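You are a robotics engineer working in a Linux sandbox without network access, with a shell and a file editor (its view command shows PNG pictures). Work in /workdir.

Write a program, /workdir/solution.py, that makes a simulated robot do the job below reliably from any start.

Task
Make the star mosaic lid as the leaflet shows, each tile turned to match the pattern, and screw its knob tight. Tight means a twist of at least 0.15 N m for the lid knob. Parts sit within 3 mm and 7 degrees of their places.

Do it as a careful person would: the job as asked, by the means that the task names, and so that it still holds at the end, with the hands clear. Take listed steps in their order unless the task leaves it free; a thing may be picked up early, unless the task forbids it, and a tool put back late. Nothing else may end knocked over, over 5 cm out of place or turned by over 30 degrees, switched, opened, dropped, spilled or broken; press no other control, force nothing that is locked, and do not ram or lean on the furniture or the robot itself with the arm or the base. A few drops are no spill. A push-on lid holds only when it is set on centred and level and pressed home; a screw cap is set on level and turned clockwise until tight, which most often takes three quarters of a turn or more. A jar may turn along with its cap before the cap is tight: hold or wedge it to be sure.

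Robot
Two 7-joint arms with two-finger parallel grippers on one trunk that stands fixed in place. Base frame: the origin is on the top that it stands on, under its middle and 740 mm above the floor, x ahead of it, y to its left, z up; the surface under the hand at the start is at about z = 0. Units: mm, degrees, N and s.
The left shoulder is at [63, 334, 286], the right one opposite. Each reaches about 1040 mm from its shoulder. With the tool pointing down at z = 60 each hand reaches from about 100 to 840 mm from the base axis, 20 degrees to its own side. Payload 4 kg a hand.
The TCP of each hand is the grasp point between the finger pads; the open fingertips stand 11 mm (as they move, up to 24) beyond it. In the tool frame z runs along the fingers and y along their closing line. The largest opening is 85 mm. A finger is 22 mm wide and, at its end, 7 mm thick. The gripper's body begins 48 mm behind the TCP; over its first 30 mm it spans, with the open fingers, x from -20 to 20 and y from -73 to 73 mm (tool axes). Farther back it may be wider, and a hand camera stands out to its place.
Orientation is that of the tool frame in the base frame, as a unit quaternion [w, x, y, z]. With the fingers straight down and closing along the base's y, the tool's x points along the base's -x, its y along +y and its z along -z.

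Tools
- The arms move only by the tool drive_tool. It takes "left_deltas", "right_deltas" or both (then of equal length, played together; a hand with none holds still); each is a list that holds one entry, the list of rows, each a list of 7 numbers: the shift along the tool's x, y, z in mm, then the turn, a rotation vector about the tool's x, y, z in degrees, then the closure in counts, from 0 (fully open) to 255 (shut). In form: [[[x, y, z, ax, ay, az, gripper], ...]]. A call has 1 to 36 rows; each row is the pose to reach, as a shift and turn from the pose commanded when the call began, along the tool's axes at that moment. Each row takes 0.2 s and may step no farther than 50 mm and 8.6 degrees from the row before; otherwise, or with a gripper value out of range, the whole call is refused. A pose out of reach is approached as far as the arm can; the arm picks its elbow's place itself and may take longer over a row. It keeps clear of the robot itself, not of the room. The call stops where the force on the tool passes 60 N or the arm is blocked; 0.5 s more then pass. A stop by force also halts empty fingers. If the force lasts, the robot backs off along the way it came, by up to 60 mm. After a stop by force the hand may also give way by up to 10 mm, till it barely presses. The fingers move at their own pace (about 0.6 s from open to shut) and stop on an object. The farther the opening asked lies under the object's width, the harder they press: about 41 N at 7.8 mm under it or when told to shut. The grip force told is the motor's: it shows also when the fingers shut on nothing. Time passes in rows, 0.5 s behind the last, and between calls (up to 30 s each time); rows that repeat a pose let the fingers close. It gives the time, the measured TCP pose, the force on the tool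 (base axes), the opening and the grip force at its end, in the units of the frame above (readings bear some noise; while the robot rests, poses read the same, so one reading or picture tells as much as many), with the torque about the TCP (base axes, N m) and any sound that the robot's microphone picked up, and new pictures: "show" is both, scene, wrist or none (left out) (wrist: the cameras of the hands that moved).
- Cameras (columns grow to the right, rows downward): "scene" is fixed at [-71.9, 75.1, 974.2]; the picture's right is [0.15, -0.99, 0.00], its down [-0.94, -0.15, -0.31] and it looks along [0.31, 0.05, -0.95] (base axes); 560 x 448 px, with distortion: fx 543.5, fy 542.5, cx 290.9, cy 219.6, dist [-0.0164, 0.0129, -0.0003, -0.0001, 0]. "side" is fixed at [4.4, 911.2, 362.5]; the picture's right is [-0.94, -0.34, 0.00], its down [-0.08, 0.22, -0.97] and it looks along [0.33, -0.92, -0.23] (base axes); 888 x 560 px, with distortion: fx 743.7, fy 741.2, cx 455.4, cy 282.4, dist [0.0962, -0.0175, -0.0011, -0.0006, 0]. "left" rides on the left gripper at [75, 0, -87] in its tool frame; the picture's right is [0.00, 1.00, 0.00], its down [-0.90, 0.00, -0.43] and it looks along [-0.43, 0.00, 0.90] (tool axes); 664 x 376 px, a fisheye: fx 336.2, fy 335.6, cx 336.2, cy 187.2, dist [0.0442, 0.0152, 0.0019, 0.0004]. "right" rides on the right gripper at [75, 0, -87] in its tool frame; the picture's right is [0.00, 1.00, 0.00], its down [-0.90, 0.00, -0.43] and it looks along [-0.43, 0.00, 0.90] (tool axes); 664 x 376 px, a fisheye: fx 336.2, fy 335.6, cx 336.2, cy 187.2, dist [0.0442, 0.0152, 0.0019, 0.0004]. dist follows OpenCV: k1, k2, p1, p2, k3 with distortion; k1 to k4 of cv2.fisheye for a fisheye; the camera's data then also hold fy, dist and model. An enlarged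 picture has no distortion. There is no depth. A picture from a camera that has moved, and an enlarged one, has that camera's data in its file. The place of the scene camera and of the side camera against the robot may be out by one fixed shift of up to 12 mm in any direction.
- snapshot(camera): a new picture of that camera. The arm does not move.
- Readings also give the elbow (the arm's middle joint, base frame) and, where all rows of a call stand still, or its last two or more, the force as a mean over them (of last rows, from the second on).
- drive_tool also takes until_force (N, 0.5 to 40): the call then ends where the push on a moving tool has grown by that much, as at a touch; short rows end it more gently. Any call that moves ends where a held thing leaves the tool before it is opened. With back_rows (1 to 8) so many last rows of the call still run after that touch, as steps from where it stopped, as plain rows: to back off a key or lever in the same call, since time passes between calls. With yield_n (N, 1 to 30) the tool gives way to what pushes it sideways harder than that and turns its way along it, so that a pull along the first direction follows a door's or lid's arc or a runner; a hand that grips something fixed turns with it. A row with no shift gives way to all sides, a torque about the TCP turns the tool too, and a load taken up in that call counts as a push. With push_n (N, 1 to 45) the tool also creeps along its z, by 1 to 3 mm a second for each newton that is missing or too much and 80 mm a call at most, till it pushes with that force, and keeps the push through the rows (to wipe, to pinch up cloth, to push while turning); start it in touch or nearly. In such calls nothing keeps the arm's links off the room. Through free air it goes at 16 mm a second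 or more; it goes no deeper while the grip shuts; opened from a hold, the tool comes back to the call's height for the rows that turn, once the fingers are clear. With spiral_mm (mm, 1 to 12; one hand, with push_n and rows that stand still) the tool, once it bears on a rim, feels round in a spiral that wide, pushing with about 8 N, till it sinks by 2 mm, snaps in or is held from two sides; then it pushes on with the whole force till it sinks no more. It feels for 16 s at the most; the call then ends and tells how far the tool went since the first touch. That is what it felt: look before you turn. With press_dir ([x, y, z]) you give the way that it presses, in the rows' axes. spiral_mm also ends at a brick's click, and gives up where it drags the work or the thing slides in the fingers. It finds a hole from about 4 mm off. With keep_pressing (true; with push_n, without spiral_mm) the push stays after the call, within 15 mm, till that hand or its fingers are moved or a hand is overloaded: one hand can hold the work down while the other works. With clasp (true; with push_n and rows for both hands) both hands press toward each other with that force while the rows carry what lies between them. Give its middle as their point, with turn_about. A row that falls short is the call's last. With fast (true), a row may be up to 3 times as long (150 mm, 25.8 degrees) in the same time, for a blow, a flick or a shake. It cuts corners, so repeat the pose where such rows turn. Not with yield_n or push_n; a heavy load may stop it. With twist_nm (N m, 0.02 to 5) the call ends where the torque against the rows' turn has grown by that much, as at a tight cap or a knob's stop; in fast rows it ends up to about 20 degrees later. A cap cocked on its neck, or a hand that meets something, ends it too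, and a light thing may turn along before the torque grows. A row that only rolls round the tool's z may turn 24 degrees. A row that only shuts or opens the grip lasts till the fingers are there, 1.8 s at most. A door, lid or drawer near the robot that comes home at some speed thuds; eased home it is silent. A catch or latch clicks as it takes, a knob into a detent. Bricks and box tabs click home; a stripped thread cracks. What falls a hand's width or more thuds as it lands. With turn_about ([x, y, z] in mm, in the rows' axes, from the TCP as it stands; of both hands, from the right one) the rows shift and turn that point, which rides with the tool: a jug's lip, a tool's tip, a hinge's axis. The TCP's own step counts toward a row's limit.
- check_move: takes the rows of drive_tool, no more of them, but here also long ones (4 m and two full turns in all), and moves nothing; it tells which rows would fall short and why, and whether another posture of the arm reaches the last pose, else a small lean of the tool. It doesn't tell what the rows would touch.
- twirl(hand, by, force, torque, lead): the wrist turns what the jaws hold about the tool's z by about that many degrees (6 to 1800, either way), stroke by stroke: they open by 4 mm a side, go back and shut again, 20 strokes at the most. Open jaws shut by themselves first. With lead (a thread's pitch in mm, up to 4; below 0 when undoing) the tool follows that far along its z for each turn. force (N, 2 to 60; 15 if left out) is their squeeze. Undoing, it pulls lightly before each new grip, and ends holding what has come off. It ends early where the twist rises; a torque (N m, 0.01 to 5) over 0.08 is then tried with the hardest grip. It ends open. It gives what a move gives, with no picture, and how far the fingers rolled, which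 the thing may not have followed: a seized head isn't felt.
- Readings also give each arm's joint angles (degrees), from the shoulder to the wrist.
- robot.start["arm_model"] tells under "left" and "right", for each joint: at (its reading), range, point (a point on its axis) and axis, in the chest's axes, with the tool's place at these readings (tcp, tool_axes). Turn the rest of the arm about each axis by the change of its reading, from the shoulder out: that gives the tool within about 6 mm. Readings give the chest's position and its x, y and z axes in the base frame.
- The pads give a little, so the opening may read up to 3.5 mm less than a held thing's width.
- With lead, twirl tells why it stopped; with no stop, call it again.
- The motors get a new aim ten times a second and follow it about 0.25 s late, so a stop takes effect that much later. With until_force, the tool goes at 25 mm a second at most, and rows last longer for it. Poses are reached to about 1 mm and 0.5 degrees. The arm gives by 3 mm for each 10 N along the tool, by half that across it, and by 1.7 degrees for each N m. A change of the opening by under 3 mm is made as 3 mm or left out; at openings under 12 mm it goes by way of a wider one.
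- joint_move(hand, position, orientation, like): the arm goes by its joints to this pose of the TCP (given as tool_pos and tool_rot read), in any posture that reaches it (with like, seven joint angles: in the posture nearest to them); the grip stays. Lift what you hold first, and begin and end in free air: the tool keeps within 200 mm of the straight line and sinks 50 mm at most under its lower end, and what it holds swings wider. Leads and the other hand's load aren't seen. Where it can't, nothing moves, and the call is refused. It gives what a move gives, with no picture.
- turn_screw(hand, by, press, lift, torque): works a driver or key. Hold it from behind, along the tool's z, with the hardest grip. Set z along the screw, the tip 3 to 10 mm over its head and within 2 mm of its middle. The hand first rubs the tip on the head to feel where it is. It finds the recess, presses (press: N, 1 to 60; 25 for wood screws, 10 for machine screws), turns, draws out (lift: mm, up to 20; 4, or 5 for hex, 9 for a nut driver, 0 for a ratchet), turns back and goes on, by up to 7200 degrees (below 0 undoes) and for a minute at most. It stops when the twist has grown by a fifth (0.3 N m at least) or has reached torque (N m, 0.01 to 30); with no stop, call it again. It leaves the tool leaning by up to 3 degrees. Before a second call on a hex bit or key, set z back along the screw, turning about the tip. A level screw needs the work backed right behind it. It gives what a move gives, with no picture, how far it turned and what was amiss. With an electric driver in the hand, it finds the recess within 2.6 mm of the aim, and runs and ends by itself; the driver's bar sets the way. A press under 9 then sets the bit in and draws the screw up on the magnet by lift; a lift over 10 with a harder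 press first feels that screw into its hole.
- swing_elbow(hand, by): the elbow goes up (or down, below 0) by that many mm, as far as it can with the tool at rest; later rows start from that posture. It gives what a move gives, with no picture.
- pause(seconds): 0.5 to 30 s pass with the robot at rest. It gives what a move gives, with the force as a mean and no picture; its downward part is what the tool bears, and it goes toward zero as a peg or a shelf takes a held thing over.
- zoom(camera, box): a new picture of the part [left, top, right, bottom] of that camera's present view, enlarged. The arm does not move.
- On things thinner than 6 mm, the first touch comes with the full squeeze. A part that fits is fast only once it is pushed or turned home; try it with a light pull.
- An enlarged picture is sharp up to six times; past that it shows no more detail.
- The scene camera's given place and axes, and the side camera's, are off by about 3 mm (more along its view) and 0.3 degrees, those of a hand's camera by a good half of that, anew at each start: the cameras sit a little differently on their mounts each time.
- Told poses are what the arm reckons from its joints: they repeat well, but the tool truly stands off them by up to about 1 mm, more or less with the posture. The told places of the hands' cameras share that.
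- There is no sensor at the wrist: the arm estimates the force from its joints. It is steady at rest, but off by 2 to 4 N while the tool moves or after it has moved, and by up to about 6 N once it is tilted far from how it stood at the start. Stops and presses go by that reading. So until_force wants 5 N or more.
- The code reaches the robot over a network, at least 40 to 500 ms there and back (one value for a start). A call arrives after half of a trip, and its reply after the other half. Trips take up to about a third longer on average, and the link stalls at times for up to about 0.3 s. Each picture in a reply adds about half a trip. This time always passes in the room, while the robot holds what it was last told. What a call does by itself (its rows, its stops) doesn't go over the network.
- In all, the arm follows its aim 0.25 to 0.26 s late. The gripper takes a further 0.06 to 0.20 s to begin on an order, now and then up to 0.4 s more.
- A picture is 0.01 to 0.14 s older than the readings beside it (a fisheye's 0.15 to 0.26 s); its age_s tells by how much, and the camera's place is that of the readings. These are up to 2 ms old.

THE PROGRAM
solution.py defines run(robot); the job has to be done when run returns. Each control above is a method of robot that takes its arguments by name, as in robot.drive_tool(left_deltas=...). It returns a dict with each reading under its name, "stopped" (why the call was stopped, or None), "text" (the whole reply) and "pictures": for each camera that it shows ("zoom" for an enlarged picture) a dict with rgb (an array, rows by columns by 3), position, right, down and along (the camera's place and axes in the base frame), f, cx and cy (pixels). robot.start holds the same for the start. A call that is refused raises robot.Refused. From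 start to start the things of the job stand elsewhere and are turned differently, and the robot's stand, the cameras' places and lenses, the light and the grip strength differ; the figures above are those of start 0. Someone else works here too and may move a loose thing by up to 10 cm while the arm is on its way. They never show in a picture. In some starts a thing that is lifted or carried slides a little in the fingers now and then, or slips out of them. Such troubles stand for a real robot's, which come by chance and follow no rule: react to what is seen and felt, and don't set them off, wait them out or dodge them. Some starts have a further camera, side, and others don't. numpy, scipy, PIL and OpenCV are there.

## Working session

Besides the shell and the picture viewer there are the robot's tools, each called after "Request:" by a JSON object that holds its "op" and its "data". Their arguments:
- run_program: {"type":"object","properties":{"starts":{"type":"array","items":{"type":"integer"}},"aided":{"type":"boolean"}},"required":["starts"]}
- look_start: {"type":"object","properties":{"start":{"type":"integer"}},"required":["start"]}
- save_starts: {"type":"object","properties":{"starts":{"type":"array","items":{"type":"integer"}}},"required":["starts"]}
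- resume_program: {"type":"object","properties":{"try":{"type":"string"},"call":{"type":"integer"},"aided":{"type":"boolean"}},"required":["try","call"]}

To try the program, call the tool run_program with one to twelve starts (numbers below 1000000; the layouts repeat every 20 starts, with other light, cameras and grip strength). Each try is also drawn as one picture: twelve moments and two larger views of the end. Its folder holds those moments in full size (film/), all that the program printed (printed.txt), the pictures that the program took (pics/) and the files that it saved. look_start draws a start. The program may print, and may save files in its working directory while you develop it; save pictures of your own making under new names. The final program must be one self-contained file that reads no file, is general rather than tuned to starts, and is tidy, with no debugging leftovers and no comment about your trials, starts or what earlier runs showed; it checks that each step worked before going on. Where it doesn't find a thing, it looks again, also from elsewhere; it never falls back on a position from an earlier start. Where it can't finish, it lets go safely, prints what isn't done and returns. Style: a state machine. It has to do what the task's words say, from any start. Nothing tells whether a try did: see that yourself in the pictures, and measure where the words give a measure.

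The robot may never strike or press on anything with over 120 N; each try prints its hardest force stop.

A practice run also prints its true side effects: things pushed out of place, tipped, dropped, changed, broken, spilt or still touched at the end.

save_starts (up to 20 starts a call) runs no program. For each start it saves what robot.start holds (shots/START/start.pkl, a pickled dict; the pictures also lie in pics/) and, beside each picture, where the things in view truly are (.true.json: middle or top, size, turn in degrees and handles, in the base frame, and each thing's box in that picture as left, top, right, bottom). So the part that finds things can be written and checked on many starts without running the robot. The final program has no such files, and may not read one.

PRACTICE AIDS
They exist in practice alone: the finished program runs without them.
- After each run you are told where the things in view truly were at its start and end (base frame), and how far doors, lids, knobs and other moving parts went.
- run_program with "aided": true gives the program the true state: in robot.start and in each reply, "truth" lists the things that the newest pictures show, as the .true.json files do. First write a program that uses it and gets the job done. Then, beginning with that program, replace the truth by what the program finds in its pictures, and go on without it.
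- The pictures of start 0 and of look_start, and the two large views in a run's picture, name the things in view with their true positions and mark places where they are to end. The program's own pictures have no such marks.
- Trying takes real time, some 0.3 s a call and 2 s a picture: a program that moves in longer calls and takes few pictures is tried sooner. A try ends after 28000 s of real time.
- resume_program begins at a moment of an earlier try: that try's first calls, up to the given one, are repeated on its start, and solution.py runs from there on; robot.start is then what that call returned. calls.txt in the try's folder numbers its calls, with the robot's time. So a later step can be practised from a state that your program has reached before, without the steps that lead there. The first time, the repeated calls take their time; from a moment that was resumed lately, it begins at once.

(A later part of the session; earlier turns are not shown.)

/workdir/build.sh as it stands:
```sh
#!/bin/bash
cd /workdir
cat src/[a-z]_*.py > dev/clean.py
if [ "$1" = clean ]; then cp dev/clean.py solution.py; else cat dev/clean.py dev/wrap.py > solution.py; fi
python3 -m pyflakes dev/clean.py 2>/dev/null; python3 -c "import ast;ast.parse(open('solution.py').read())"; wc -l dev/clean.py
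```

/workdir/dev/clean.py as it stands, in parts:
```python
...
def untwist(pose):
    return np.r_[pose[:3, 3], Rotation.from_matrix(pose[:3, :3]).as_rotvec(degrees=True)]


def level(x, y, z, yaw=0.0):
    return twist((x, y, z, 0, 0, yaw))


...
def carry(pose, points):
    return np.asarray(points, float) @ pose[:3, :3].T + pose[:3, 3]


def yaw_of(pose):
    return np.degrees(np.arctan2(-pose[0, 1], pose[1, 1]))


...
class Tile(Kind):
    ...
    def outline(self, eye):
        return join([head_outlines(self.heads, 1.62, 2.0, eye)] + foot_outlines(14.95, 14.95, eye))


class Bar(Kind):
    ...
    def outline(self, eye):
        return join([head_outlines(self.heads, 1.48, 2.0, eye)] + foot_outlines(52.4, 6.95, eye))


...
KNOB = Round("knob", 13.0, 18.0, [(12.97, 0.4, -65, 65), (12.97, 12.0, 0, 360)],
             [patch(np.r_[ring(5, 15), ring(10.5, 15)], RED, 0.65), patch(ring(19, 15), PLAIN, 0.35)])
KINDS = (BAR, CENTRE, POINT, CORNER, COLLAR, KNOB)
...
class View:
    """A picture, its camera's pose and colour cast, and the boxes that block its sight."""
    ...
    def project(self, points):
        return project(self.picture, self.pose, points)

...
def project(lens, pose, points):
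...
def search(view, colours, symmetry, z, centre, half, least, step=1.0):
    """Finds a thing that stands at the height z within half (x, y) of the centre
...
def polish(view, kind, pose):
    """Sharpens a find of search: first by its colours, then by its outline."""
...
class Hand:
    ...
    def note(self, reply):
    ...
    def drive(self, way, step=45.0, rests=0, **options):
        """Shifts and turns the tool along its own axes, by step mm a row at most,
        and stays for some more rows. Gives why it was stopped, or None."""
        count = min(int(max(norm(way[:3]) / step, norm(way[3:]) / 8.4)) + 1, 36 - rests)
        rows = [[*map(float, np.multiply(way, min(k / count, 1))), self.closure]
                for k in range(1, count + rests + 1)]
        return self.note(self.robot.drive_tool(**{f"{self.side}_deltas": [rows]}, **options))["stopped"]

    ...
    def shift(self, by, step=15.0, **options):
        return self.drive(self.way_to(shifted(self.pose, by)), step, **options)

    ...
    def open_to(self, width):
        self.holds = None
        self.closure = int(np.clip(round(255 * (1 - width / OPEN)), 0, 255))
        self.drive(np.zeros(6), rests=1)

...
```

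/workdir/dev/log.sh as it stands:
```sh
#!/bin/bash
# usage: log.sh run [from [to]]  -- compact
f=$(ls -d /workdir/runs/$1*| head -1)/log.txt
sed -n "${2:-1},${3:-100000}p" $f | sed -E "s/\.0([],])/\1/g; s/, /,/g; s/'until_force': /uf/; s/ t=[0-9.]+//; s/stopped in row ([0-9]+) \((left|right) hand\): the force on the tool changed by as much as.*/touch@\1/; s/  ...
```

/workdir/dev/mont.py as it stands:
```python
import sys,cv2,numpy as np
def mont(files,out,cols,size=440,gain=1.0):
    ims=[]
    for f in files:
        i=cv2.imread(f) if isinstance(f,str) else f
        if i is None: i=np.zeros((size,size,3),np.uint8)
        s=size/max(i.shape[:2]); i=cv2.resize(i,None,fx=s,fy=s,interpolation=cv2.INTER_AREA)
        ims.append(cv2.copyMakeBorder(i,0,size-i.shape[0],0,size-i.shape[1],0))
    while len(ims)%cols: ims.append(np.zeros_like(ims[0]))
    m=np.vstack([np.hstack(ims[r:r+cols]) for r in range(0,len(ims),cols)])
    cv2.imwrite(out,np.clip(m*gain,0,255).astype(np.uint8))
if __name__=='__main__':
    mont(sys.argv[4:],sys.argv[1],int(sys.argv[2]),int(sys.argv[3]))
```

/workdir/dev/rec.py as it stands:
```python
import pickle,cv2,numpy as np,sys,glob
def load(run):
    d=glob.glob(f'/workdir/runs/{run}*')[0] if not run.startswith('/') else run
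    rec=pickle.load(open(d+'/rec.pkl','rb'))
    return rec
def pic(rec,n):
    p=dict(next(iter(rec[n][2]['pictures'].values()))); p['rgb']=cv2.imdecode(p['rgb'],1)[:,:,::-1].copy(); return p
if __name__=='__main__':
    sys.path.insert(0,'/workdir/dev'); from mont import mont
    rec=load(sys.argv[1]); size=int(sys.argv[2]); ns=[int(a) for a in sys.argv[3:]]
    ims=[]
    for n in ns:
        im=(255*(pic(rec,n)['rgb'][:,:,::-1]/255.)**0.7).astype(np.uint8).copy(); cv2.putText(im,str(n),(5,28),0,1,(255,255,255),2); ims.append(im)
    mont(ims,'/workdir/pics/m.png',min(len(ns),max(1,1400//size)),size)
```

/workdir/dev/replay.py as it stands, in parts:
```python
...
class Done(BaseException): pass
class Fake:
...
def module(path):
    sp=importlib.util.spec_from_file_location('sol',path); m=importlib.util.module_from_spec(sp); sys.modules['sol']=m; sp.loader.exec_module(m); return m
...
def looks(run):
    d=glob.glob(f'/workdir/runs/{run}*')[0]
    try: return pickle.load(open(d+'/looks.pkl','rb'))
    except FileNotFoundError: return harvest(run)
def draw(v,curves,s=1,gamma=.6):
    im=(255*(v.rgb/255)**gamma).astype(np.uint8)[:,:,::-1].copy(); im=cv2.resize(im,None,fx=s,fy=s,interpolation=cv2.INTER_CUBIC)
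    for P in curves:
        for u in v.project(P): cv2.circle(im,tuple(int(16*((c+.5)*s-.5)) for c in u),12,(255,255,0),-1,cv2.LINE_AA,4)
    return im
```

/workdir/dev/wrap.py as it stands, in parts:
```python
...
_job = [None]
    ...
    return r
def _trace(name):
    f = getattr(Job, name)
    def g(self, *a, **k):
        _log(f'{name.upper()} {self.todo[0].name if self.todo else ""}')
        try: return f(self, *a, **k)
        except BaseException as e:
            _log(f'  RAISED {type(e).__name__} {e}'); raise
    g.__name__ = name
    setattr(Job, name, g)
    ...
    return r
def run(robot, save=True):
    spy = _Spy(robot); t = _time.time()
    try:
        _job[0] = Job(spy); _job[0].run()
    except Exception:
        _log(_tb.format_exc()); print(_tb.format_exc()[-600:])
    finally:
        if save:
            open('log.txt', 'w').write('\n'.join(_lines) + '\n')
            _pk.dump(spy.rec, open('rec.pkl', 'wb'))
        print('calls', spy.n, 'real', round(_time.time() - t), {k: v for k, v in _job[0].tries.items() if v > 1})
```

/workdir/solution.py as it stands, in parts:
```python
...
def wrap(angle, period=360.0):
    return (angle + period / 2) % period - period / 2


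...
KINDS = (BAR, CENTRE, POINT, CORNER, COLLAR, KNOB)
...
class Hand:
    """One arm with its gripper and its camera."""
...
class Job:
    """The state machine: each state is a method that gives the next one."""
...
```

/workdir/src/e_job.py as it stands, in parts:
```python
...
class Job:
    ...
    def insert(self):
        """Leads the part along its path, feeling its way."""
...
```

```bash
cd /workdir && dev/log.sh 010 | grep -n -E "SEEK knob|knob" | head -20; python3 - <<'E'
import sys; sys.path.insert(0,'dev')
from replay import *
L=looks('010')
for l in L: print(l['n'],l['state'],l['k'],l['side'],end=' | ')
E
cat shots/3/*/*.true.json 2>/dev/null | head -5; ls shots/3 shots/3/*
```

```text
56: search ['knob'] 0.44@[124,249,0] 0.42@[124,179,0]
62: search ['knob'] 0.45@[70,245,0] 0.43@[9,192,0] 0.43@[9,249,0] 0.42@[70,215,0] 0.42@[70,161,0]
70: search ['knob'] 0.74@[-60,-127,0]
77: search ['knob'] 0.96@[132,-36,0]
85: search ['knob'] 0.79@[10,-257,0] 0.76@[74,-196,0] 0.73@[129,-50,0]
93: search ['knob'] 0.79@[-65,-261,0] 0.78@[72,-192,0] 0.77@[-62,-129,0] 0.77@[7,-258,0]
583:SEEK knob
589: search ['knob'] 0.97@[136,-30,0]
590: fit knob n=9 lid:[135.17 -32.14 -12.59 -0. 0.01 0.08] vs guess:[-0.03 -2.65 -0.56 -0.01 0.01 0. ] e=0.37 c=0.91
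591:SEEK knob
598:SEEK knob
599:SURVEY knob
604: search ['knob'] 0.42@[52,49,0]
612: search ['knob'] 0.74@[4,-23,0] 0.67@[4,22,0] 0.67@[33,1,0] 0.63@[-24,-3,0] 0.60@[-48,54,0] 0.53@[60,-48,0]
616: search ['knob'] 0.95@[134,-35,0] 0.56@[26,-4,0] 0.54@[1,26,0] 0.51@[1,-24,0] 0.50@[50,53,0] 0.48@[53,-48,0]
620: search ['knob'] 0.72@[128,-50,0]
624: search ['knob'] 0.43@[-44,-50,0]
625:SEEK knob
630: search ['knob'] 0.97@[135,-29,0]
631: fit knob n=9 lid:[134.97 -32.38 -12.98 -0. 0.01 0.08] vs guess:[ 0.02 -2.75 -0.96 -0.01 0. 0. ] e=0.38 c=0.91
Stopped: looking failed for the knob
Not done: knob
8 FIND_BLANK 0 right | 12 FIND_BLANK 0 right | 17 FIND_BLANK 0 right | 22 FIND_BLANK 0 right | 34 FIND_BLANK 0 left | 39 FIND_BLANK 0 left | 44 FIND_BLANK 0 left | 55 SURVEY 0 left | 59 SURVEY 0 left | 64 SURVEY 0 right | 68 SURVEY 0 right | 72 SURVEY 0 right | 76 SURVEY 0 right | 82 SEEK 0 left | 90 BRING 0 left | 98 CHECK 0 left | 105 SEEK 1 right | 114 BRING 1 right | 123 CHECK 1 right | 129 SEEK 2 right | 136 BRING 2 right | 145 CHECK 2 right | 151 SEEK 3 right | 158 BRING 3 right | 168 CHECK 3 right | 175 SEEK 4 left | 185 BRING 4 left | 196 CHECK 4 left | 203 SEEK 5 right | 213 BRING 5 right | 226 CHECK 5 right | 233 SEEK 6 left | 243 BRING 6 left | 256 CHECK 6 left | 263 SEEK 7 right | 271 BRING 7 right | 284 CHECK 7 right | 290 SEEK 8 right | 297 BRING 8 right | 308 CHECK 8 right | 314 SEEK 9 right | 322 BRING 9 right | 336 CHECK 9 right | 343 SEEK 10 left | 352 BRING 10 left | 364 CHECK 10 left | 370 SEEK 11 left | 377 BRING 11 left | 388 CHECK 11 left | 395 SEEK 12 right | 403 BRING 12 right | 414 CHECK 12 right | 420 SEEK 13 right | 427 BRING 13 right | 437 CHECK 13 right | 443 SEEK 14 right | 450 SEEK 14 left | 455 SURVEY 14 left | 459 SURVEY 14 left | 464 SURVEY 14 right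 | 468 SURVEY 14 right | 472 SURVEY 14 right | 476 SURVEY 14 right | 481 SEEK 14 right | 486 SURVEY 14 right | 490 SURVEY 14 right | 494 SURVEY 14 right | 498 SURVEY 14 right | 503 SURVEY 14 left | 507 SURVEY 14 left | 512 SEEK 14 left | 517 SURVEY 14 left | 521 SURVEY 14 left | 526 SURVEY 14 right | 530 SURVEY 14 right | 534 SURVEY 14 right | 538 SURVEY 14 right | 543 SEEK 14 right | 548 SURVEY 14 right | 552 SURVEY 14 right | 556 SURVEY 14 right | 560 SURVEY 14 right | 565 SURVEY 14 left | 569 SURVEY 14 left | 574 SEEK 14 left | {"time_s": 0.0, "things": [{"name": "frame bar", "centre": [217.0, 230.0, 44.0], "size": [105.0, 14.0, 32.0], "yaw": -90.0, "tilt": 0, "foot_top_z": [28.0, 60.0], "box": [380, -133, 508, -91]}, {"name": "frame bar", "centre": [275.0, 230.0, 44.0], "size": [105.0, 14.0, 32.0], "yaw": -90.0, "tilt": 0, "foot_top_z": [28.0, 60.0], "box": [381, -71, 504, -36]}, {"name": "frame bar", "centre": [333.0, 230.0, 44.0], "size": [105.0, 14.0, 32.0], "yaw": -90.0, "tilt": 0, "foot_top_z": [28.0, 60.0], "box": [381, -7, 499, 22]}, {"name": "frame bar", "centre": [391.0, 230.0, 44.0], "size": [105.0, 14.0, 32.0], "yaw": -90.0, "tilt": 0, "foot_top_z": [28.0, 60.0], "box": [379, 57, 493, 81]}, {"name": "centre tile", "centre": [282.0, -168.0, 34.0], "size": [30.0, 30.0, 14.0], "yaw": -90.0, "tilt": 0, "foot_top_z": [27.0, 41.0], "box": [38, -32, 83, 12]}, {"name": "point tile", "centre": [212.0, -100.0, 34.0], "size": [30.0, 30.0, 14.0], "yaw": 0.0, "tilt": 0, "foot_top_z": [27.0, 41.0], "box": [78, -110, 132, -62]}, {"name": "point tile", "centre": [212.0, -236.0, 34.0], "size": [30.0, 30.0, 14.0], "yaw": -90.0, "tilt": 0, "foot_top_z": [27.0, 41.0], "box": [-9, -80, 40, -29]}, {"name": "point tile", "centre": [282.0, -236.0, 34.0], "size": [30.0, 30.0, 14.0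], "yaw": -180.0, "tilt": 0, "foot_top_z": [27.0, 41.0], "box": [0, -19, 41, 24]}, {"name": "point tile", "centre": [352.0, -168.0, 34.0], "size": [30.0, 30.0, 14.0], "yaw": -90.0, "tilt": 0, "foot_top_z": [27.0, 41.0], "box": [49, 33, 87, 68]}, {"name": "corner tile", "centre": [212.0, -168.0, 34.0], "size": [30.0, 30.0, 14.0], "yaw": 90.0, "tilt": 0, "foot_top_z": [27.0, 41.0], "box": [30, -95, 83, -45]}, {"name": "corner tile", "centre": [282.0, -100.0, 34.0], "size": [30.0, 30.0, 14.0], "yaw": 0.0, "tilt": 0, "foot_top_z": [27.0, 41.0], "box": [84, -44, 132, -1]}, {"name": "corner tile", "centre": [352.0, -100.0, 34.0], "size": [30.0, 30.0, 14.0], "yaw": -90.0, "tilt": 0, "foot_top_z": [27.0, 41.0], "box": [94, 24, 134, 60]}, {"name": "corner tile", "centre": [352.0, -236.0, 34.0], "size": [30.0, 30.0, 14.0], "yaw": 0.0, "tilt": 0, "foot_top_z": [27.0, 41.0], "box": [11, 42, 47, 76]}, {"name": "wooden collar", "centre": [407.0, 60.0, 32.0], "size": [18.0, 17.0, 10.0], "yaw": -90.0, "tilt": 0, "foot_top_z": [27.0, 37.0], "box": [250, 71, 270, 91]}, {"name": "lid knob", "centre": [407.0, -10.0, 36.0], "size": [26.0, 26.0, 18.0], "yaw": -90.0, "tilt": 0, "foot_top_z": [27.0, 45.0], "box": [179, 71, 209, 100]}, {"name": "mosaic lid leaflet", "centre": [592.0, 4.0, 133.0], "size": [420.0, 193.0, 265.0], "yaw": -90.0, "tilt": 0, "foot_top_z": [0.0, 265.0], "box": [-29, 157, 445, 456]}]}{"time_s": 0.0, "things": [{"name": "frame bar", "centre": [217.0, 230.0, 44.0], "size": [105.0, 14.0, 32.0], "yaw": -90.0, "tilt": 0, "foot_top_z": [28.0, 60.0], "box": [684, -68, 716, -32]}, {"name": "frame bar", "centre": [275.0, 230.0, 44.0], "size": [105.0, 14.0, 32.0], "yaw": -90.0, "tilt": 0, "foot_top_z": [28.0, 60.0], "box": [683, -20, 730, 18]}, {"name": "frame bar", "centre": [333.0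, 230.0, 44.0], "size": [105.0, 14.0, 32.0], "yaw": -90.0, "tilt": 0, "foot_top_z": [28.0, 60.0], "box": [678, 27, 739, 63]}, {"name": "frame bar", "centre": [391.0, 230.0, 44.0], "size": [105.0, 14.0, 32.0], "yaw": -90.0, "tilt": 0, "foot_top_z": [28.0, 60.0], "box": [671, 73, 729, 99]}, {"name": "centre tile", "centre": [282.0, -168.0, 34.0], "size": [30.0, 30.0, 14.0], "yaw": -90.0, "tilt": 0, "foot_top_z": [27.0, 41.0], "box": [428, -81, 473, -43]}, {"name": "point tile", "centre": [212.0, -100.0, 34.0], "size": [30.0, 30.0, 14.0], "yaw": 0.0, "tilt": 0, "foot_top_z": [27.0, 41.0], "box": [487, -137, 539, -94]}, {"name": "point tile", "centre": [212.0, -236.0, 34.0], "size": [30.0, 30.0, 14.0], "yaw": -90.0, "tilt": 0, "foot_top_z": [27.0, 41.0], "box": [364, -151, 402, -117]}, {"name": "point tile", "centre": [282.0, -236.0, 34.0], "size": [30.0, 30.0, 14.0], "yaw": -180.0, "tilt": 0, "foot_top_z": [27.0, 41.0], "box": [364, -86, 401, -51]}, {"name": "point tile", "centre": [352.0, -168.0, 34.0], "size": [30.0, 30.0, 14.0], "yaw": -90.0, "tilt": 0, "foot_top_z": [27.0, 41.0], "box": [428, -13, 468, 22]}, {"name": "corner tile", "centre": [212.0, -168.0, 34.0], "size": [30.0, 30.0, 14.0], "yaw": 90.0, "tilt": 0, "foot_top_z": [27.0, 41.0], "box": [428, -146, 475, -107]}, {"name": "corner tile", "centre": [282.0, -100.0, 34.0], "size": [30.0, 30.0, 14.0], "yaw": 0.0, "tilt": 0, "foot_top_z": [27.0, 41.0], "box": [489, -73, 535, -32]}, {"name": "corner tile", "centre": [352.0, -100.0, 34.0], "size": [30.0, 30.0, 14.0], "yaw": -90.0, "tilt": 0, "foot_top_z": [27.0, 41.0], "box": [488, -5, 529, 30]}, {"name": "corner tile", "centre": [352.0, -236.0, 34.0], "size": [30.0, 30.0, 14.0], "yaw": 0.0, "tilt": 0, "foot_top_z": [27.0, 41.0], "box": [364, -16, 399, 17]}, {"name":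 "wooden collar", "centre": [407.0, 60.0, 32.0], "size": [18.0, 17.0, 10.0], "yaw": -90.0, "tilt": 0, "foot_top_z": [27.0, 37.0], "box": [603, 71, 620, 88]}, {"name": "lid knob", "centre": [407.0, -10.0, 36.0], "size": [26.0, 26.0, 18.0], "yaw": -90.0, "tilt": 0, "foot_top_z": [27.0, 45.0], "box": [557, 59, 584, 86]}, {"name": "mosaic lid leaflet", "centre": [592.0, 4.0, 133.0], "size": [420.0, 193.0, 265.0], "yaw": -90.0, "tilt": 0, "foot_top_z": [0.0, 265.0], "box": [379, 131, 750, 429]}]}{"time_s": 0.0, "things": [{"name": "frame bar", "centre": [217.0, 230.0, 44.0], "size": [105.0, 14.0, 32.0], "yaw": -90.0, "tilt": 0, "foot_top_z": [28.0, 60.0], "box": [132, 225, 191, 237]}, {"name": "frame bar", "centre": [275.0, 230.0, 44.0], "size": [105.0, 14.0, 32.0], "yaw": -90.0, "tilt": 0, "foot_top_z": [28.0, 60.0], "box": [135, 195, 195, 207]}, {"name": "frame bar", "centre": [333.0, 230.0, 44.0], "size": [105.0, 14.0, 32.0], "yaw": -90.0, "tilt": 0, "foot_top_z": [28.0, 60.0], "box": [140, 165, 197, 179]}, {"name": "frame bar", "centre": [391.0, 230.0, 44.0], "size": [105.0, 14.0, 32.0], "yaw": -90.0, "tilt": 0, "foot_top_z": [28.0, 60.0], "box": [143, 137, 201, 150]}, {"name": "centre tile", "centre": [282.0, -168.0, 34.0], "size": [30.0, 30.0, 14.0], "yaw": -90.0, "tilt": 0, "foot_top_z": [27.0, 41.0], "box": [369, 200, 385, 218]}, {"name": "point tile", "centre": [212.0, -100.0, 34.0], "size": [30.0, 30.0, 14.0], "yaw": 0.0, "tilt": 0, "foot_top_z": [27.0, 41.0], "box": [332, 235, 349, 252]}, {"name": "point tile", "centre": [212.0, -236.0, 34.0], "size": [30.0, 30.0, 14.0], "yaw": -90.0, "tilt": 0, "foot_top_z": [27.0, 41.0], "box": [405, 238, 423, 255]}, {"name": "point tile", "centre": [282.0, -236.0, 34.0], "size": [30.0, 30.0, 14.0], "yaw": -180.0, "tilt": 0, "foot_top_z":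 [27.0, 41.0], "box": [405, 202, 422, 220]}, {"name": "point tile", "centre": [352.0, -168.0, 34.0], "size": [30.0, 30.0, 14.0], "yaw": -90.0, "tilt": 0, "foot_top_z": [27.0, 41.0], "box": [370, 165, 385, 183]}, {"name": "corner tile", "centre": [212.0, -168.0, 34.0], "size": [30.0, 30.0, 14.0], "yaw": 90.0, "tilt": 0, "foot_top_z": [27.0, 41.0], "box": [369, 236, 385, 254]}, {"name": "corner tile", "centre": [282.0, -100.0, 34.0], "size": [30.0, 30.0, 14.0], "yaw": 0.0, "tilt": 0, "foot_top_z": [27.0, 41.0], "box": [333, 199, 350, 216]}, {"name": "corner tile", "centre": [352.0, -100.0, 34.0], "size": [30.0, 30.0, 14.0], "yaw": -90.0, "tilt": 0, "foot_top_z": [27.0, 41.0], "box": [334, 164, 350, 181]}, {"name": "corner tile", "centre": [352.0, -236.0, 34.0], "size": [30.0, 30.0, 14.0], "yaw": 0.0, "tilt": 0, "foot_top_z": [27.0, 41.0], "box": [405, 167, 421, 185]}, {"name": "wooden collar", "centre": [407.0, 60.0, 32.0], "size": [18.0, 17.0, 10.0], "yaw": -90.0, "tilt": 0, "foot_top_z": [27.0, 37.0], "box": [257, 138, 266, 148]}, {"name": "lid knob", "centre": [407.0, -10.0, 36.0], "size": [26.0, 26.0, 18.0], "yaw": -90.0, "tilt": 0, "foot_top_z": [27.0, 45.0], "box": [290, 137, 303, 151]}, {"name": "mosaic lid leaflet", "centre": [592.0, 4.0, 133.0], "size": [420.0, 193.0, 265.0], "yaw": -90.0, "tilt": 0, "foot_top_z": [0.0, 265.0], "box": [182, -14, 418, 114]}]}{"time_s": 0.0, "things": [{"name": "frame bar", "centre": [217.0, 230.0, 44.0], "size": [105.0, 14.0, 32.0], "yaw": -90.0, "tilt": 0, "foot_top_z": [28.0, 60.0], "box": [298, 313, 317, 349]}, {"name": "frame bar", "centre": [275.0, 230.0, 44.0], "size": [105.0, 14.0, 32.0], "yaw": -90.0, "tilt": 0, "foot_top_z": [28.0, 60.0], "box": [337, 310, 359, 346]}, {"name": "frame bar", "centre": [333.0, 230.0, 44.0], "size":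 [105.0, 14.0, 32.0], "yaw": -90.0, "tilt": 0, "foot_top_z": [28.0, 60.0], "box": [376, 307, 400, 341]}, {"name": "frame bar", "centre": [391.0, 230.0, 44.0], "size": [105.0, 14.0, 32.0], "yaw": -90.0, "tilt": 0, "foot_top_z": [28.0, 60.0], "box": [413, 304, 440, 338]}, {"name": "centre tile", "centre": [282.0, -168.0, 34.0], "size": [30.0, 30.0, 14.0], "yaw": -90.0, "tilt": 0, "foot_top_z": [27.0, 41.0], "box": [402, 437, 441, 467]}, {"name": "point tile", "centre": [212.0, -100.0, 34.0], "size": [30.0, 30.0, 14.0], "yaw": 0.0, "tilt": 0, "foot_top_z": [27.0, 41.0], "box": [319, 418, 354, 446]}, {"name": "point tile", "centre": [212.0, -236.0, 34.0], "size": [30.0, 30.0, 14.0], "yaw": -90.0, "tilt": 0, "foot_top_z": [27.0, 41.0], "box": [338, 479, 380, 516]}, {"name": "point tile", "centre": [282.0, -236.0, 34.0], "size": [30.0, 30.0, 14.0], "yaw": -180.0, "tilt": 0, "foot_top_z": [27.0, 41.0], "box": [419, 467, 463, 503]}, {"name": "point tile", "centre": [352.0, -168.0, 34.0], "size": [30.0, 30.0, 14.0], "yaw": -90.0, "tilt": 0, "foot_top_z": [27.0, 41.0], "box": [471, 428, 511, 457]}, {"name": "corner tile", "centre": [212.0, -168.0, 34.0], "size": [30.0, 30.0, 14.0], "yaw": 90.0, "tilt": 0, "foot_top_z": [27.0, 41.0], "box": [328, 446, 366, 478]}, {"name": "corner tile", "centre": [282.0, -100.0, 34.0], "size": [30.0, 30.0, 14.0], "yaw": 0.0, "tilt": 0, "foot_top_z": [27.0, 41.0], "box": [388, 410, 423, 437]}, {"name": "corner tile", "centre": [352.0, -100.0, 34.0], "size": [30.0, 30.0, 14.0], "yaw": -90.0, "tilt": 0, "foot_top_z": [27.0, 41.0], "box": [452, 403, 487, 429]}, {"name": "corner tile", "centre": [352.0, -236.0, 34.0], "size": [30.0, 30.0, 14.0], "yaw": 0.0, "tilt": 0, "foot_top_z": [27.0, 41.0], "box": [496, 457, 539, 491]}, {"name": "wooden collar", "centre":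 [407.0, 60.0, 32.0], "size": [18.0, 17.0, 10.0], "yaw": -90.0, "tilt": 0, "foot_top_z": [27.0, 37.0], "box": [465, 359, 479, 371]}, {"name": "lid knob", "centre": [407.0, -10.0, 36.0], "size": [26.0, 26.0, 18.0], "yaw": -90.0, "tilt": 0, "foot_top_z": [27.0, 45.0], "box": [479, 372, 501, 390]}, {"name": "mosaic lid leaflet", "centre": [592.0, 4.0, 133.0], "size": [420.0, 193.0, 265.0], "yaw": -90.0, "tilt": 0, "foot_top_z": [0.0, 265.0], "box": [497, 167, 811, 475]}]}shots/3/start.pkl

shots/3:
pics
start.pkl

shots/3/pics:
000_left.json
000_left.png
000_left.true.json
000_right.json
000_right.png
000_right.true.json
000_scene.json
000_scene.png
000_scene.true.json
000_side.json
000_side.png
000_side.true.json
```

```bash
cd /workdir && cat > dev/k1.py <<'E'
import sys; sys.path.insert(0,'dev')
from replay import *
from rec import pic
from mont import mont
import clean as m
L=[l for l in looks('010') if l['state']=='SEEK' and l['k']==14]
rec=load('010'); ims=[]
for l in L[:4]:
    p=pic(rec,l['n']); v=m.View(p,l['cam'],l['cast'])
    pose=l['lid']@m.level(135,-35,-12)
    u=v.project(pose[:3,3]+(0,0,9))
    P=m.carry(pose,m.KNOB.outline(m.carry(m.inv(pose),v.eye))[0])
    for c in ([],[P]):
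        im=draw(v,c,2,0.5); x,y=(u*2).astype(int); im=cv2.copyMakeBorder(im,300,300,300,300,0)[y+300-230:y+300+230,x+300-230:x+300+230]
        ims.append(im)
    print(l['n'],p['rgb'].shape,m.carry(m.inv(pose),v.eye))
mont(ims[:6],'pics/m.png',4,350)
E
python3 dev/k1.py
```

```text
443 (664, 664, 3) [ -1.59259719  76.81250252 176.22286838]
450 (664, 664, 3) [-197.06783261 -221.03951646  172.42937685]
481 (664, 664, 3) [  0.63620309  76.46611576 176.74382313]
512 (664, 664, 3) [ -3.62949341 -74.96765158 172.65135381]
```

View /workdir/pics/m.png

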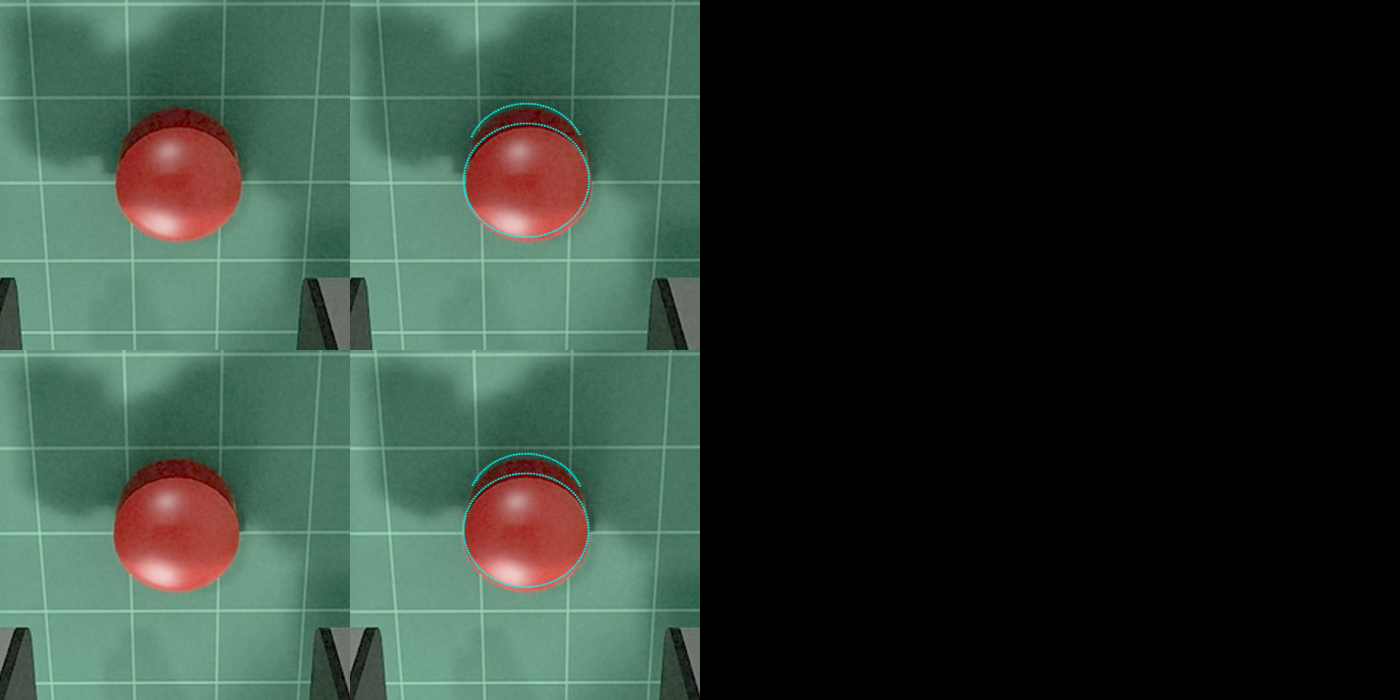

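```bash
cd /workdir && sed -i 's/\[patch(np.r_\[ring(5, 15), ring(10.5, 15)\], RED, 0.65), patch(ring(19, 15), PLAIN, 0.35)\]/[patch(np.r_[ring(5, 7), ring(11.5, 7)], RED, 0.65), patch(ring(17.5, 7), PLAIN, 0.35)]/' src/b_parts.py && ./build.sh && cat > dev/k2.py <<'E'
import sys; sys.path.insert(0,'dev')
from replay import *
from rec import pic
from mont import mont
import clean as m
np.set_printoptions(precision=2,suppress=True)
L=[l for l in looks('010') if l['state']=='SEEK' and l['k']>=13]
rec=load('010'); ims=[]
for l in L:
    p=pic(rec,l['n']); v=m.View(p,l['cam'],l['cast'])
    kind=m.KNOB if l['k']==14 else m.COLLAR
    for mt,pose in m.search(v,kind.colours,0,l['lid'][2,3]-12,l['pose'][:2,3],(45,45),0.42):
        q,e,c=m.polish(v,kind,pose)
        print(l['n'],l['side'],round(mt,2),m.untwist(m.inv(l['lid'])@pose)[:3],m.untwist(m.inv(l['lid'])@q)[:3],round(e,2),round(c,2), q[:3,3])
E
python3 dev/k2.py
```

```text
958 dev/clean.py
420 right 0.93 [136.31  35.21 -12.02] [135.42  34.71 -12.58] 0.92 0.89 [407.81  59.4   26.43]
443 right 0.95 [134.88 -37.26 -12.02] [135.41 -35.73 -11.34] 1.0 0.93 [408.03 -10.67  27.68]
481 right 0.95 [134.58 -37.37 -12.02] [135.05 -35.78 -11.28] 1.0 0.93 [407.67 -10.71  27.74]
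512 left 0.96 [135.38 -35.37 -12.01] [135.29 -34.78 -10.68] 0.98 0.92 [407.02  -9.91  28.13]
543 right 0.95 [135.08 -36.96 -12.02] [135.13 -35.58 -11.24] 1.0 0.92 [407.75 -10.51  27.78]
574 left 0.95 [134.98 -34.77 -12.01] [135.31 -34.56 -10.59] 0.98 0.9 [407.03  -9.69  28.22]
```

```bash
cd /workdir && ls runs/010_start3 | head -20; sed -n 434,444p runs/010_start3/calls.txt | cut -c1-160; cat > dev/resume.py <<'E'
"""usage: resume.py RUN CALL -- finds the last state boundary at or before CALL and appends the job's state to solution.py"""
import sys,glob,pickle,base64,zlib,subprocess
sys.path.insert(0,'/workdir/dev')
from rec import load
run,call=sys.argv[1],int(sys.argv[2]); d=glob.glob(f'/workdir/runs/{run}*')[0]
try: snaps=pickle.load(open(d+'/snaps.pkl','rb'))
except FileNotFoundError:
    from replay import *
    m=module(d+'/solution.py'); rb=Fake(load(d)); job=m.Job(rb); m._job[0]=job; snaps=[]
    def hook(name):
        f=getattr(m.Job,name)
        def g(s,*a,**k):
            snaps.append((rb.n,name,dict(hands={h.side:dict(lid=h.lid,mount=h.mount,cast=h.cast,closure=h.closure,holds=h.holds) for h in (s.left,s.right)},side=s.hand.side,k=len(s.done),
              sightings={q.name:list(v) for q,v in s.sightings.items()},attrs=dict(part=s.part,hold=s.hold))))
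            if rb.n>call: raise Done('ok')
            return f(s,*a,**k)
        setattr(m.Job,name,g)
    for n in 'survey seek grasp bring insert release check screw'.split(): hook(n)
    try: job.run()
    except Done as e: pass
n,name,st=[s for s in snaps if s[0]<=call][-1]
if len(sys.argv)>3: name=sys.argv[3]
subprocess.run('/workdir/build.sh')
open('/workdir/solution.py','a').write(f"\n_RESUME = _pk.loads(__import__('base64').b64decode({base64.b64encode(pickle.dumps((n,name,st)))!r}))\n")
print('resume at call',n,name,st['k'])
E
python3 - <<'E'
s=open('/workdir/dev/wrap.py').read()
s=s.replace("""def _trace(name):
    f = getattr(Job, name)
    def g(self, *a, **k):
""","""_snaps = []
_RESUME = None
def _snap(s):
    return _pk.loads(_pk.dumps(dict(hands={h.side: dict(lid=h.lid, mount=h.mount, cast=h.cast, closure=h.closure, holds=h.holds) for h in (s.left, s.right)}, side=s.hand.side, k=len(s.done),
        sightings={q.name: list(v) for q, v in s.sightings.items()}, attrs={a: v for a, v in vars(s).items() if a not in ('robot', 'left', 'right', 'hand', 'todo', 'done', 'sightings', 'tries') and isinstance(v, (np.ndarray, float, int, bool, type(None), dict))})))
def _restore(s, st):
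    for h in (s.left, s.right): vars(h).update(st['hands'][h.side])
    s.hand = getattr(s, st['side']); s.done, s.todo = s.todo[:st['k']], s.todo[st['k']:]
    for q in KINDS: s.sightings[q] = st['sightings'][q.name]
    vars(s).update(st['attrs'])
def _trace(name):
    f = getattr(Job, name)
    def g(self, *a, **k):
        if not a and not k: _snaps.append((self.robot.n, name, _snap(self)))
""")
s=s.replace("""        _job[0] = Job(spy); _job[0].run()
""","""        if _RESUME:
            for side in ('left', 'right'): spy.start.setdefault('pictures', {}).setdefault(side, dict(position=[0, 0, 0], right=[1, 0, 0], down=[0, 1, 0], along=[0, 0, 1]))
        j = _job[0] = Job(spy)
        if _RESUME:
            spy.n = _RESUME[0]; spy.rec += [('skip', {}, {'pictures': {}})] * spy.n
            _restore(j, _RESUME[2]); j.find_blank = getattr(j, _RESUME[1])
        j.run()
""")
s=s.replace("""            _pk.dump(spy.rec, open('rec.pkl', 'wb'))""","""            _pk.dump(spy.rec, open('rec.pkl', 'wb')); _pk.dump(_snaps, open('snaps.pkl', 'wb')); _pk.dump(_looks, open('looks.pkl', 'wb'))""")
s=s.replace("""def run(robot, save=True):""","""_looks = []
_look = Hand.look
def _look2(h, *a, **k):
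    v = _look(h, *a, **k); j = _job[0]
    _looks.append(dict(n=j.robot.n, state=_snaps[-1][1].upper() if _snaps else '', side=h.side, pose=h.pose, width=h.width, lid=h.lid, cam=h.pose @ h.mount, cast=h.cast, k=len(j.done), hold=j.hold, part=j.part))
    return v
Hand.look = _look2
def run(robot, save=True):""")
open('/workdir/dev/wrap.py','w').write(s)
E
python3 dev/resume.py 010 437
```

```text
calls.txt
film
film.png
log.txt
looks.pkl
pics
printed.txt
rec.pkl
solution.py
434 785.1 s drive_tool
435 785.9 s drive_tool
436 787.1 s pause
437 787.2 s zoom
438 788.4 s drive_tool
439 790.1 s joint_move
440 791.3 s drive_tool
441 792.7 s drive_tool
442 793.9 s pause
443 794.0 s zoom
444 795.1 s drive_tool
958 dev/clean.py
resume at call 437 seek 14
```

Request:
{"op": "resume_program", "data": {"try": "010_start3", "call": 437}}

```text
start 3: the program ran to its end; ended at 945 s after 26 calls; force stops 0; side effects: none; picture: runs/011_start3/film.png
truly, at the start (base frame, mm): frame bar middle [217.0, 230.0, 44.0], turned -90.0 degrees; frame bar middle [275.0, 230.0, 44.0], turned -90.0 degrees; frame bar middle [333.0, 230.0, 44.0], turned -90.0 degrees; frame bar middle [391.0, 230.0, 44.0], turned -90.0 degrees; centre tile middle [282.0, -168.0, 34.0], turned -90.0 degrees; point tile middle [212.0, -100.0, 34.0], turned 0.0 degrees; point tile middle [212.0, -236.0, 34.0], turned -90.0 degrees; point tile middle [282.0, -236.0, 34.0], turned -180.0 degrees; point tile middle [352.0, -168.0, 34.0], turned -90.0 degrees; corner tile middle [212.0, -168.0, 34.0], turned 90.0 degrees; corner tile middle [282.0, -100.0, 34.0], turned 0.0 degrees; corner tile middle [352.0, -100.0, 34.0], turned -90.0 degrees; corner tile middle [352.0, -236.0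, 34.0], turned 0.0 degrees; wooden collar middle [407.0, 60.0, 32.0], turned -90.0 degrees; lid knob middle [407.0, -10.0, 36.0], turned -90.0 degrees; mosaic lid leaflet middle [592.0, 4.0, 133.0], turned -90.0 degrees
truly, at the end (base frame, mm): frame bar middle [220.0, 17.0, 47.0], turned -89.0 degrees; frame bar middle [264.0, 77.0, 47.0], turned 1.0 degrees; frame bar middle [280.0, -28.0, 47.0], turned 1.0 degrees; frame bar middle [325.0, 33.0, 47.0], turned -89.0 degrees; centre tile middle [273.0, 25.0, 46.0], turned -90.0 degrees; point tile middle [272.0, -6.0, 46.0], turned -180.0 degrees; point tile middle [242.0, 24.0, 46.0], turned 90.0 degrees; point tile middle [272.0, 55.0, 46.0], turned 1.0 degrees; point tile middle [303.0, 25.0, 46.0], turned -89.0 degrees; corner tile middle [242.0, -6.0, 46.0], turned -180.0 degrees; corner tile middle [303.0, -5.0, 46.0], turned -89.0 degrees; corner tile middle [242.0, 55.0, 46.0], turned 91.0 degrees; corner tile middle [302.0, 55.0, 46.0], turned 1.0 degrees; wooden collar middle [272.0, 25.0, 58.0], turned -90.0 degrees; lid knob middle [272.0, 25.0, 72.0], turned -100.0 degrees; white tray middle [177.0, -785.0, 15.0], turned -90.0 degrees
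calls 463 real 240 {}
```

```bash
cd /workdir && W=700 dev/log.sh 011
```

```text
SEEK knob
 #438 r n=2 d=[0.1,-0.1,-51.2,-0,0,-0,0] -> p=[272.3,25.2,175.7] F=[0.2,-0.6,0.1] w=84.8 j=[50,24,-12,104,6,53,25]
 #439 r JOINT -> p=[406.1,-10.9,174.9] j=[30,31,-19,92,11,59,37] like=[23,32,-30,105,22,48,27] 
 #440 r n=3 d=[0.5,-0.9,60.9,0,0.2,-0.2,0] -> p=[404.2,-9.8,113.6] F=[1.1,-1.7,0.7] w=84.8 j=[31,36,-17,98,13,49,36]
 #441 r n=2 d=[0,0,0,0,0,0,129] -> p=[404,-10.2,114.1] F=[1,-1.4,0.3] w=42.3 j=[31,36,-17,98,13,49,36]
 #443 zoom right
 search ['knob'] 0.94@[136,-38,0]
 fit knob n=9 lid:[135.3 -35.79 -11.37 -0.04 0.01 0.08] vs guess:[-0.2 2.08 0.66 -0.05 0. -0. ] e=1.00 c=0.89
GRASP knob
 #444 r n=1 d=[-0.6,3.9,15.4,-0,-0.2,-0.2,129] -> p=[408.5,-10.2,98.6] F=[0.5,-0.9,0.2] w=42.3 j=[31,37,-17,98,14,47,36]
 #445 r n=15 d=[-0.6,-0.6,43.4,-0,-0,0,129] {uf9.0} -> p=[407.5,-11,54.9] F=[0.4,-1,0.2] w=42.3 j=[32,42,-16,100,16,40,34]
 #446 r n=2 d=[0.2,0.3,-0.3,-0,-0.1,0.4,129] -> p=[407.6,-11,55.1] F=[0.5,-1,0.2] w=42.3 j=[32,42,-15,100,16,40,34]
 #447 r n=2 d=[0,0,0,0,0,0,255] -> p=[407.7,-11.3,55.4] F=[0.7,-0.7,0.1] w=25.5 j=[33,42,-15,100,16,41,34]
BRING knob
 #448 r n=4 d=[-0.2,0.1,-52,0,-0,-0,255] -> p=[408,-11,108.3] F=[-0.3,-1.5,0.7] w=25.5 j=[31,36,-17,97,14,48,35]
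 #449 r n=6 d=[35.7,-135.3,0.6,0.1,0.2,0.1,255] -> p=[272.1,24.2,106.8] F=[0.3,-1.2,-0.5] w=25.5 j=[46,31,-18,109,13,42,19]
 #451 zoom right
 fit knob n=9 lid:[-0.36 -0.48 39.79 -0.76 0.33 -0.08] vs guess:[ 0.06 -0.78 0.39 -0.92 0. -0. ] e=0.74 c=0.80
 lid moved [-0.1 0.06 0. 0. -0. 0.06] e=0.65
INSERT knob
 #452 r n=3 d=[-0.2,0.2,4.4,-0,-0,-0,255] {uf9.0} -> p=[272.8,24.6,102.7] F=[0.2,-0.9,-0.1] w=25.5 j=[46,31,-18,109,13,42,18]
 #453 r n=15 d=[-0,0,14.7,-0,0,0,255] {uf9.0} -> p=[272.6,24.8,95.1] F=[-0.5,-1.6,1.5] w=25.5 j=[47,32,-17,110,14,40,18] STOP touch@12
SCREW knob
 #454 twirl {'hand': 'right','by': 1080,'force': 20,'torque': 0.25,'lead': 1.0} -> clock: 873.9 | right_tool_pos: [272.3,25.6,94.9] | right_tool_rot: [0.004,-0.254,0.967,-0.006] | right_wrist_force: [-0.3,-1.1,0.1] | right_mean force: [-0.41,-0.9,0.05] | right_moment: [0.39,-0.04,-0.04] | right_gripper_width: 38.4 | right_finger_force: 0.1 | right_joint angles: [91.1,37.1,46.6,111,-35.2,47.4,-176] | right_elbow: [62,-71.9,618.9] | fingers rolled: 960.0 | strokes: 6
 KEYS {'strokes': 6,'fingers rolled': 960.0}
 #455 twirl {'hand': 'right','by': 1080,'force': 20,'torque': 0.25,'lead': 1.0} -> clock: 925.6 | right_tool_pos: [272.8,24.8,95.4] | right_tool_rot: [0.006,0.938,-0.346,0.005] | right_wrist_force: [-0.1,-1.5,-0.3] | right_mean force: [0.14,-1.44,-0.48] | right_moment: [0.35,-0.18,-0.22] | right_gripper_width: 38.9 | right_finger_force: 0.1 | right_joint angles: [70.1,31.2,15.1,109.9,-10.7,40.8,-89.4] | right_elbow: [140,-126,645] | fingers rolled: 476.0 | strokes: 5 | stopped: the twist at the wrist rose to the torque asked for
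 KEYS {'strokes': 5,'fingers rolled': 476.0}
RELEASE knob
 #456 r n=2 d=[0,0,0,0,0,0,156] -> p=[272.8,24.8,95.3] F=[0.2,-1.4,-0.3] w=32.8 j=[70,31,15,110,-11,41,-89]
 #457 r n=2 d=[0.3,0.1,-18.7,0,0,0,156] -> p=[273.1,24.8,114.4] F=[-0.2,-1.9,0.5] w=32.8 j=[71,29,16,109,-10,44,-90]
CHECK knob
 #458 r n=2 d=[0,0,0,0,0,0,0] -> p=[273,24.8,114.3] F=[-0.2,-1.9,0.8] w=85.1 j=[71,29,16,109,-10,44,-90]
 #459 r n=1 d=[-0.5,-0,-9.7,0.4,-0.8,0,0] -> p=[273.1,25.1,123.8] F=[0.5,-1.5,0.3] w=85.1 j=[70,28,15,109,-10,45,-89]
 #461 zoom right
 lid moved [-0.18 -0.38 0. 0. 0. 0.74] e=0.64
 fit knob n=9 lid:[ 0.16 0.17 25.02 0.37 0.34 -0. ] vs guess:[ 0.16 0.17 1.02 0.37 0.34 -0. ] e=0.93 c=0.98
SEEK 
INSPECT 
FINISH 
 #462 r n=2 d=[-0.1,0,-51.2,-0,0,-0,0] -> p=[272.8,25.2,175.3] F=[0.4,-1.2,-0.5] w=85.1 j=[71,23,16,105,-8,54,-91]
 #463 r JOINT -> p=[400.5,-520.1,290.1] j=[-42,13,-16,95,4,72,116] like=[-49,32,-30,105,22,48,99] 
```

View /workdir/runs/011_start3/film.png

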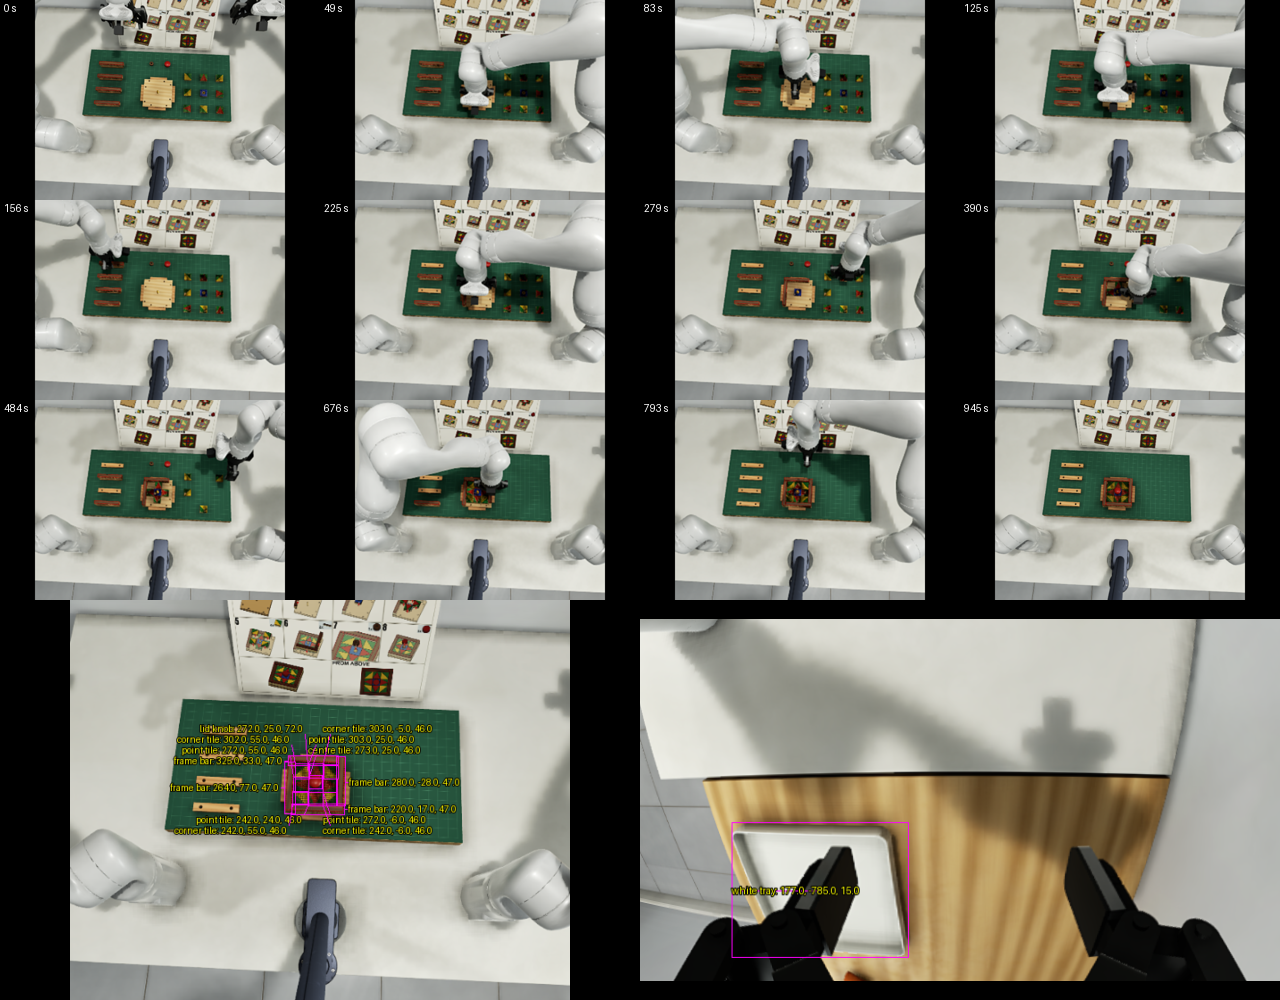

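```bash
cd /workdir && cat > dev/ex5.py <<'E'
def run(robot):
    st=dict(robot.start); st['pictures']={s:dict(position=[0,0,0],right=[1,0,0],down=[0,1,0],along=[0,0,1]) for s in('left','right')}
    class R:
        start=st
        def __getattr__(s,n): return getattr(robot,n)
    h=Hand(R(),'right'); h.closure=140
    def m(tag):
        r=h.note(robot.pause(seconds=0.5)); print(tag,'yaw %.1f'%yaw_of(h.pose),'z %.1f'%h.pose[2,3],r['right_moment'],r['right_wrist_force'],r['right_gripper_width'],r.get('sound',''))
    m('start'); h.shift((0,0,-5),2); m('low')
    for a in (8,8,-8,-8,3): h.drive(np.array([0,0,0,0,0,a]),rests=1); m('free %d'%a)
    h.open_to(0); m('shut')
    for a in [2]*10+[-2]*12:
        h.drive(np.array([0,0,0,0,0,a]),rests=1); m('turn %d'%a)
    h.open_to(40); m('open')
E
cat dev/clean.py dev/ex5.py > solution.py
```

```text
(no output)
```

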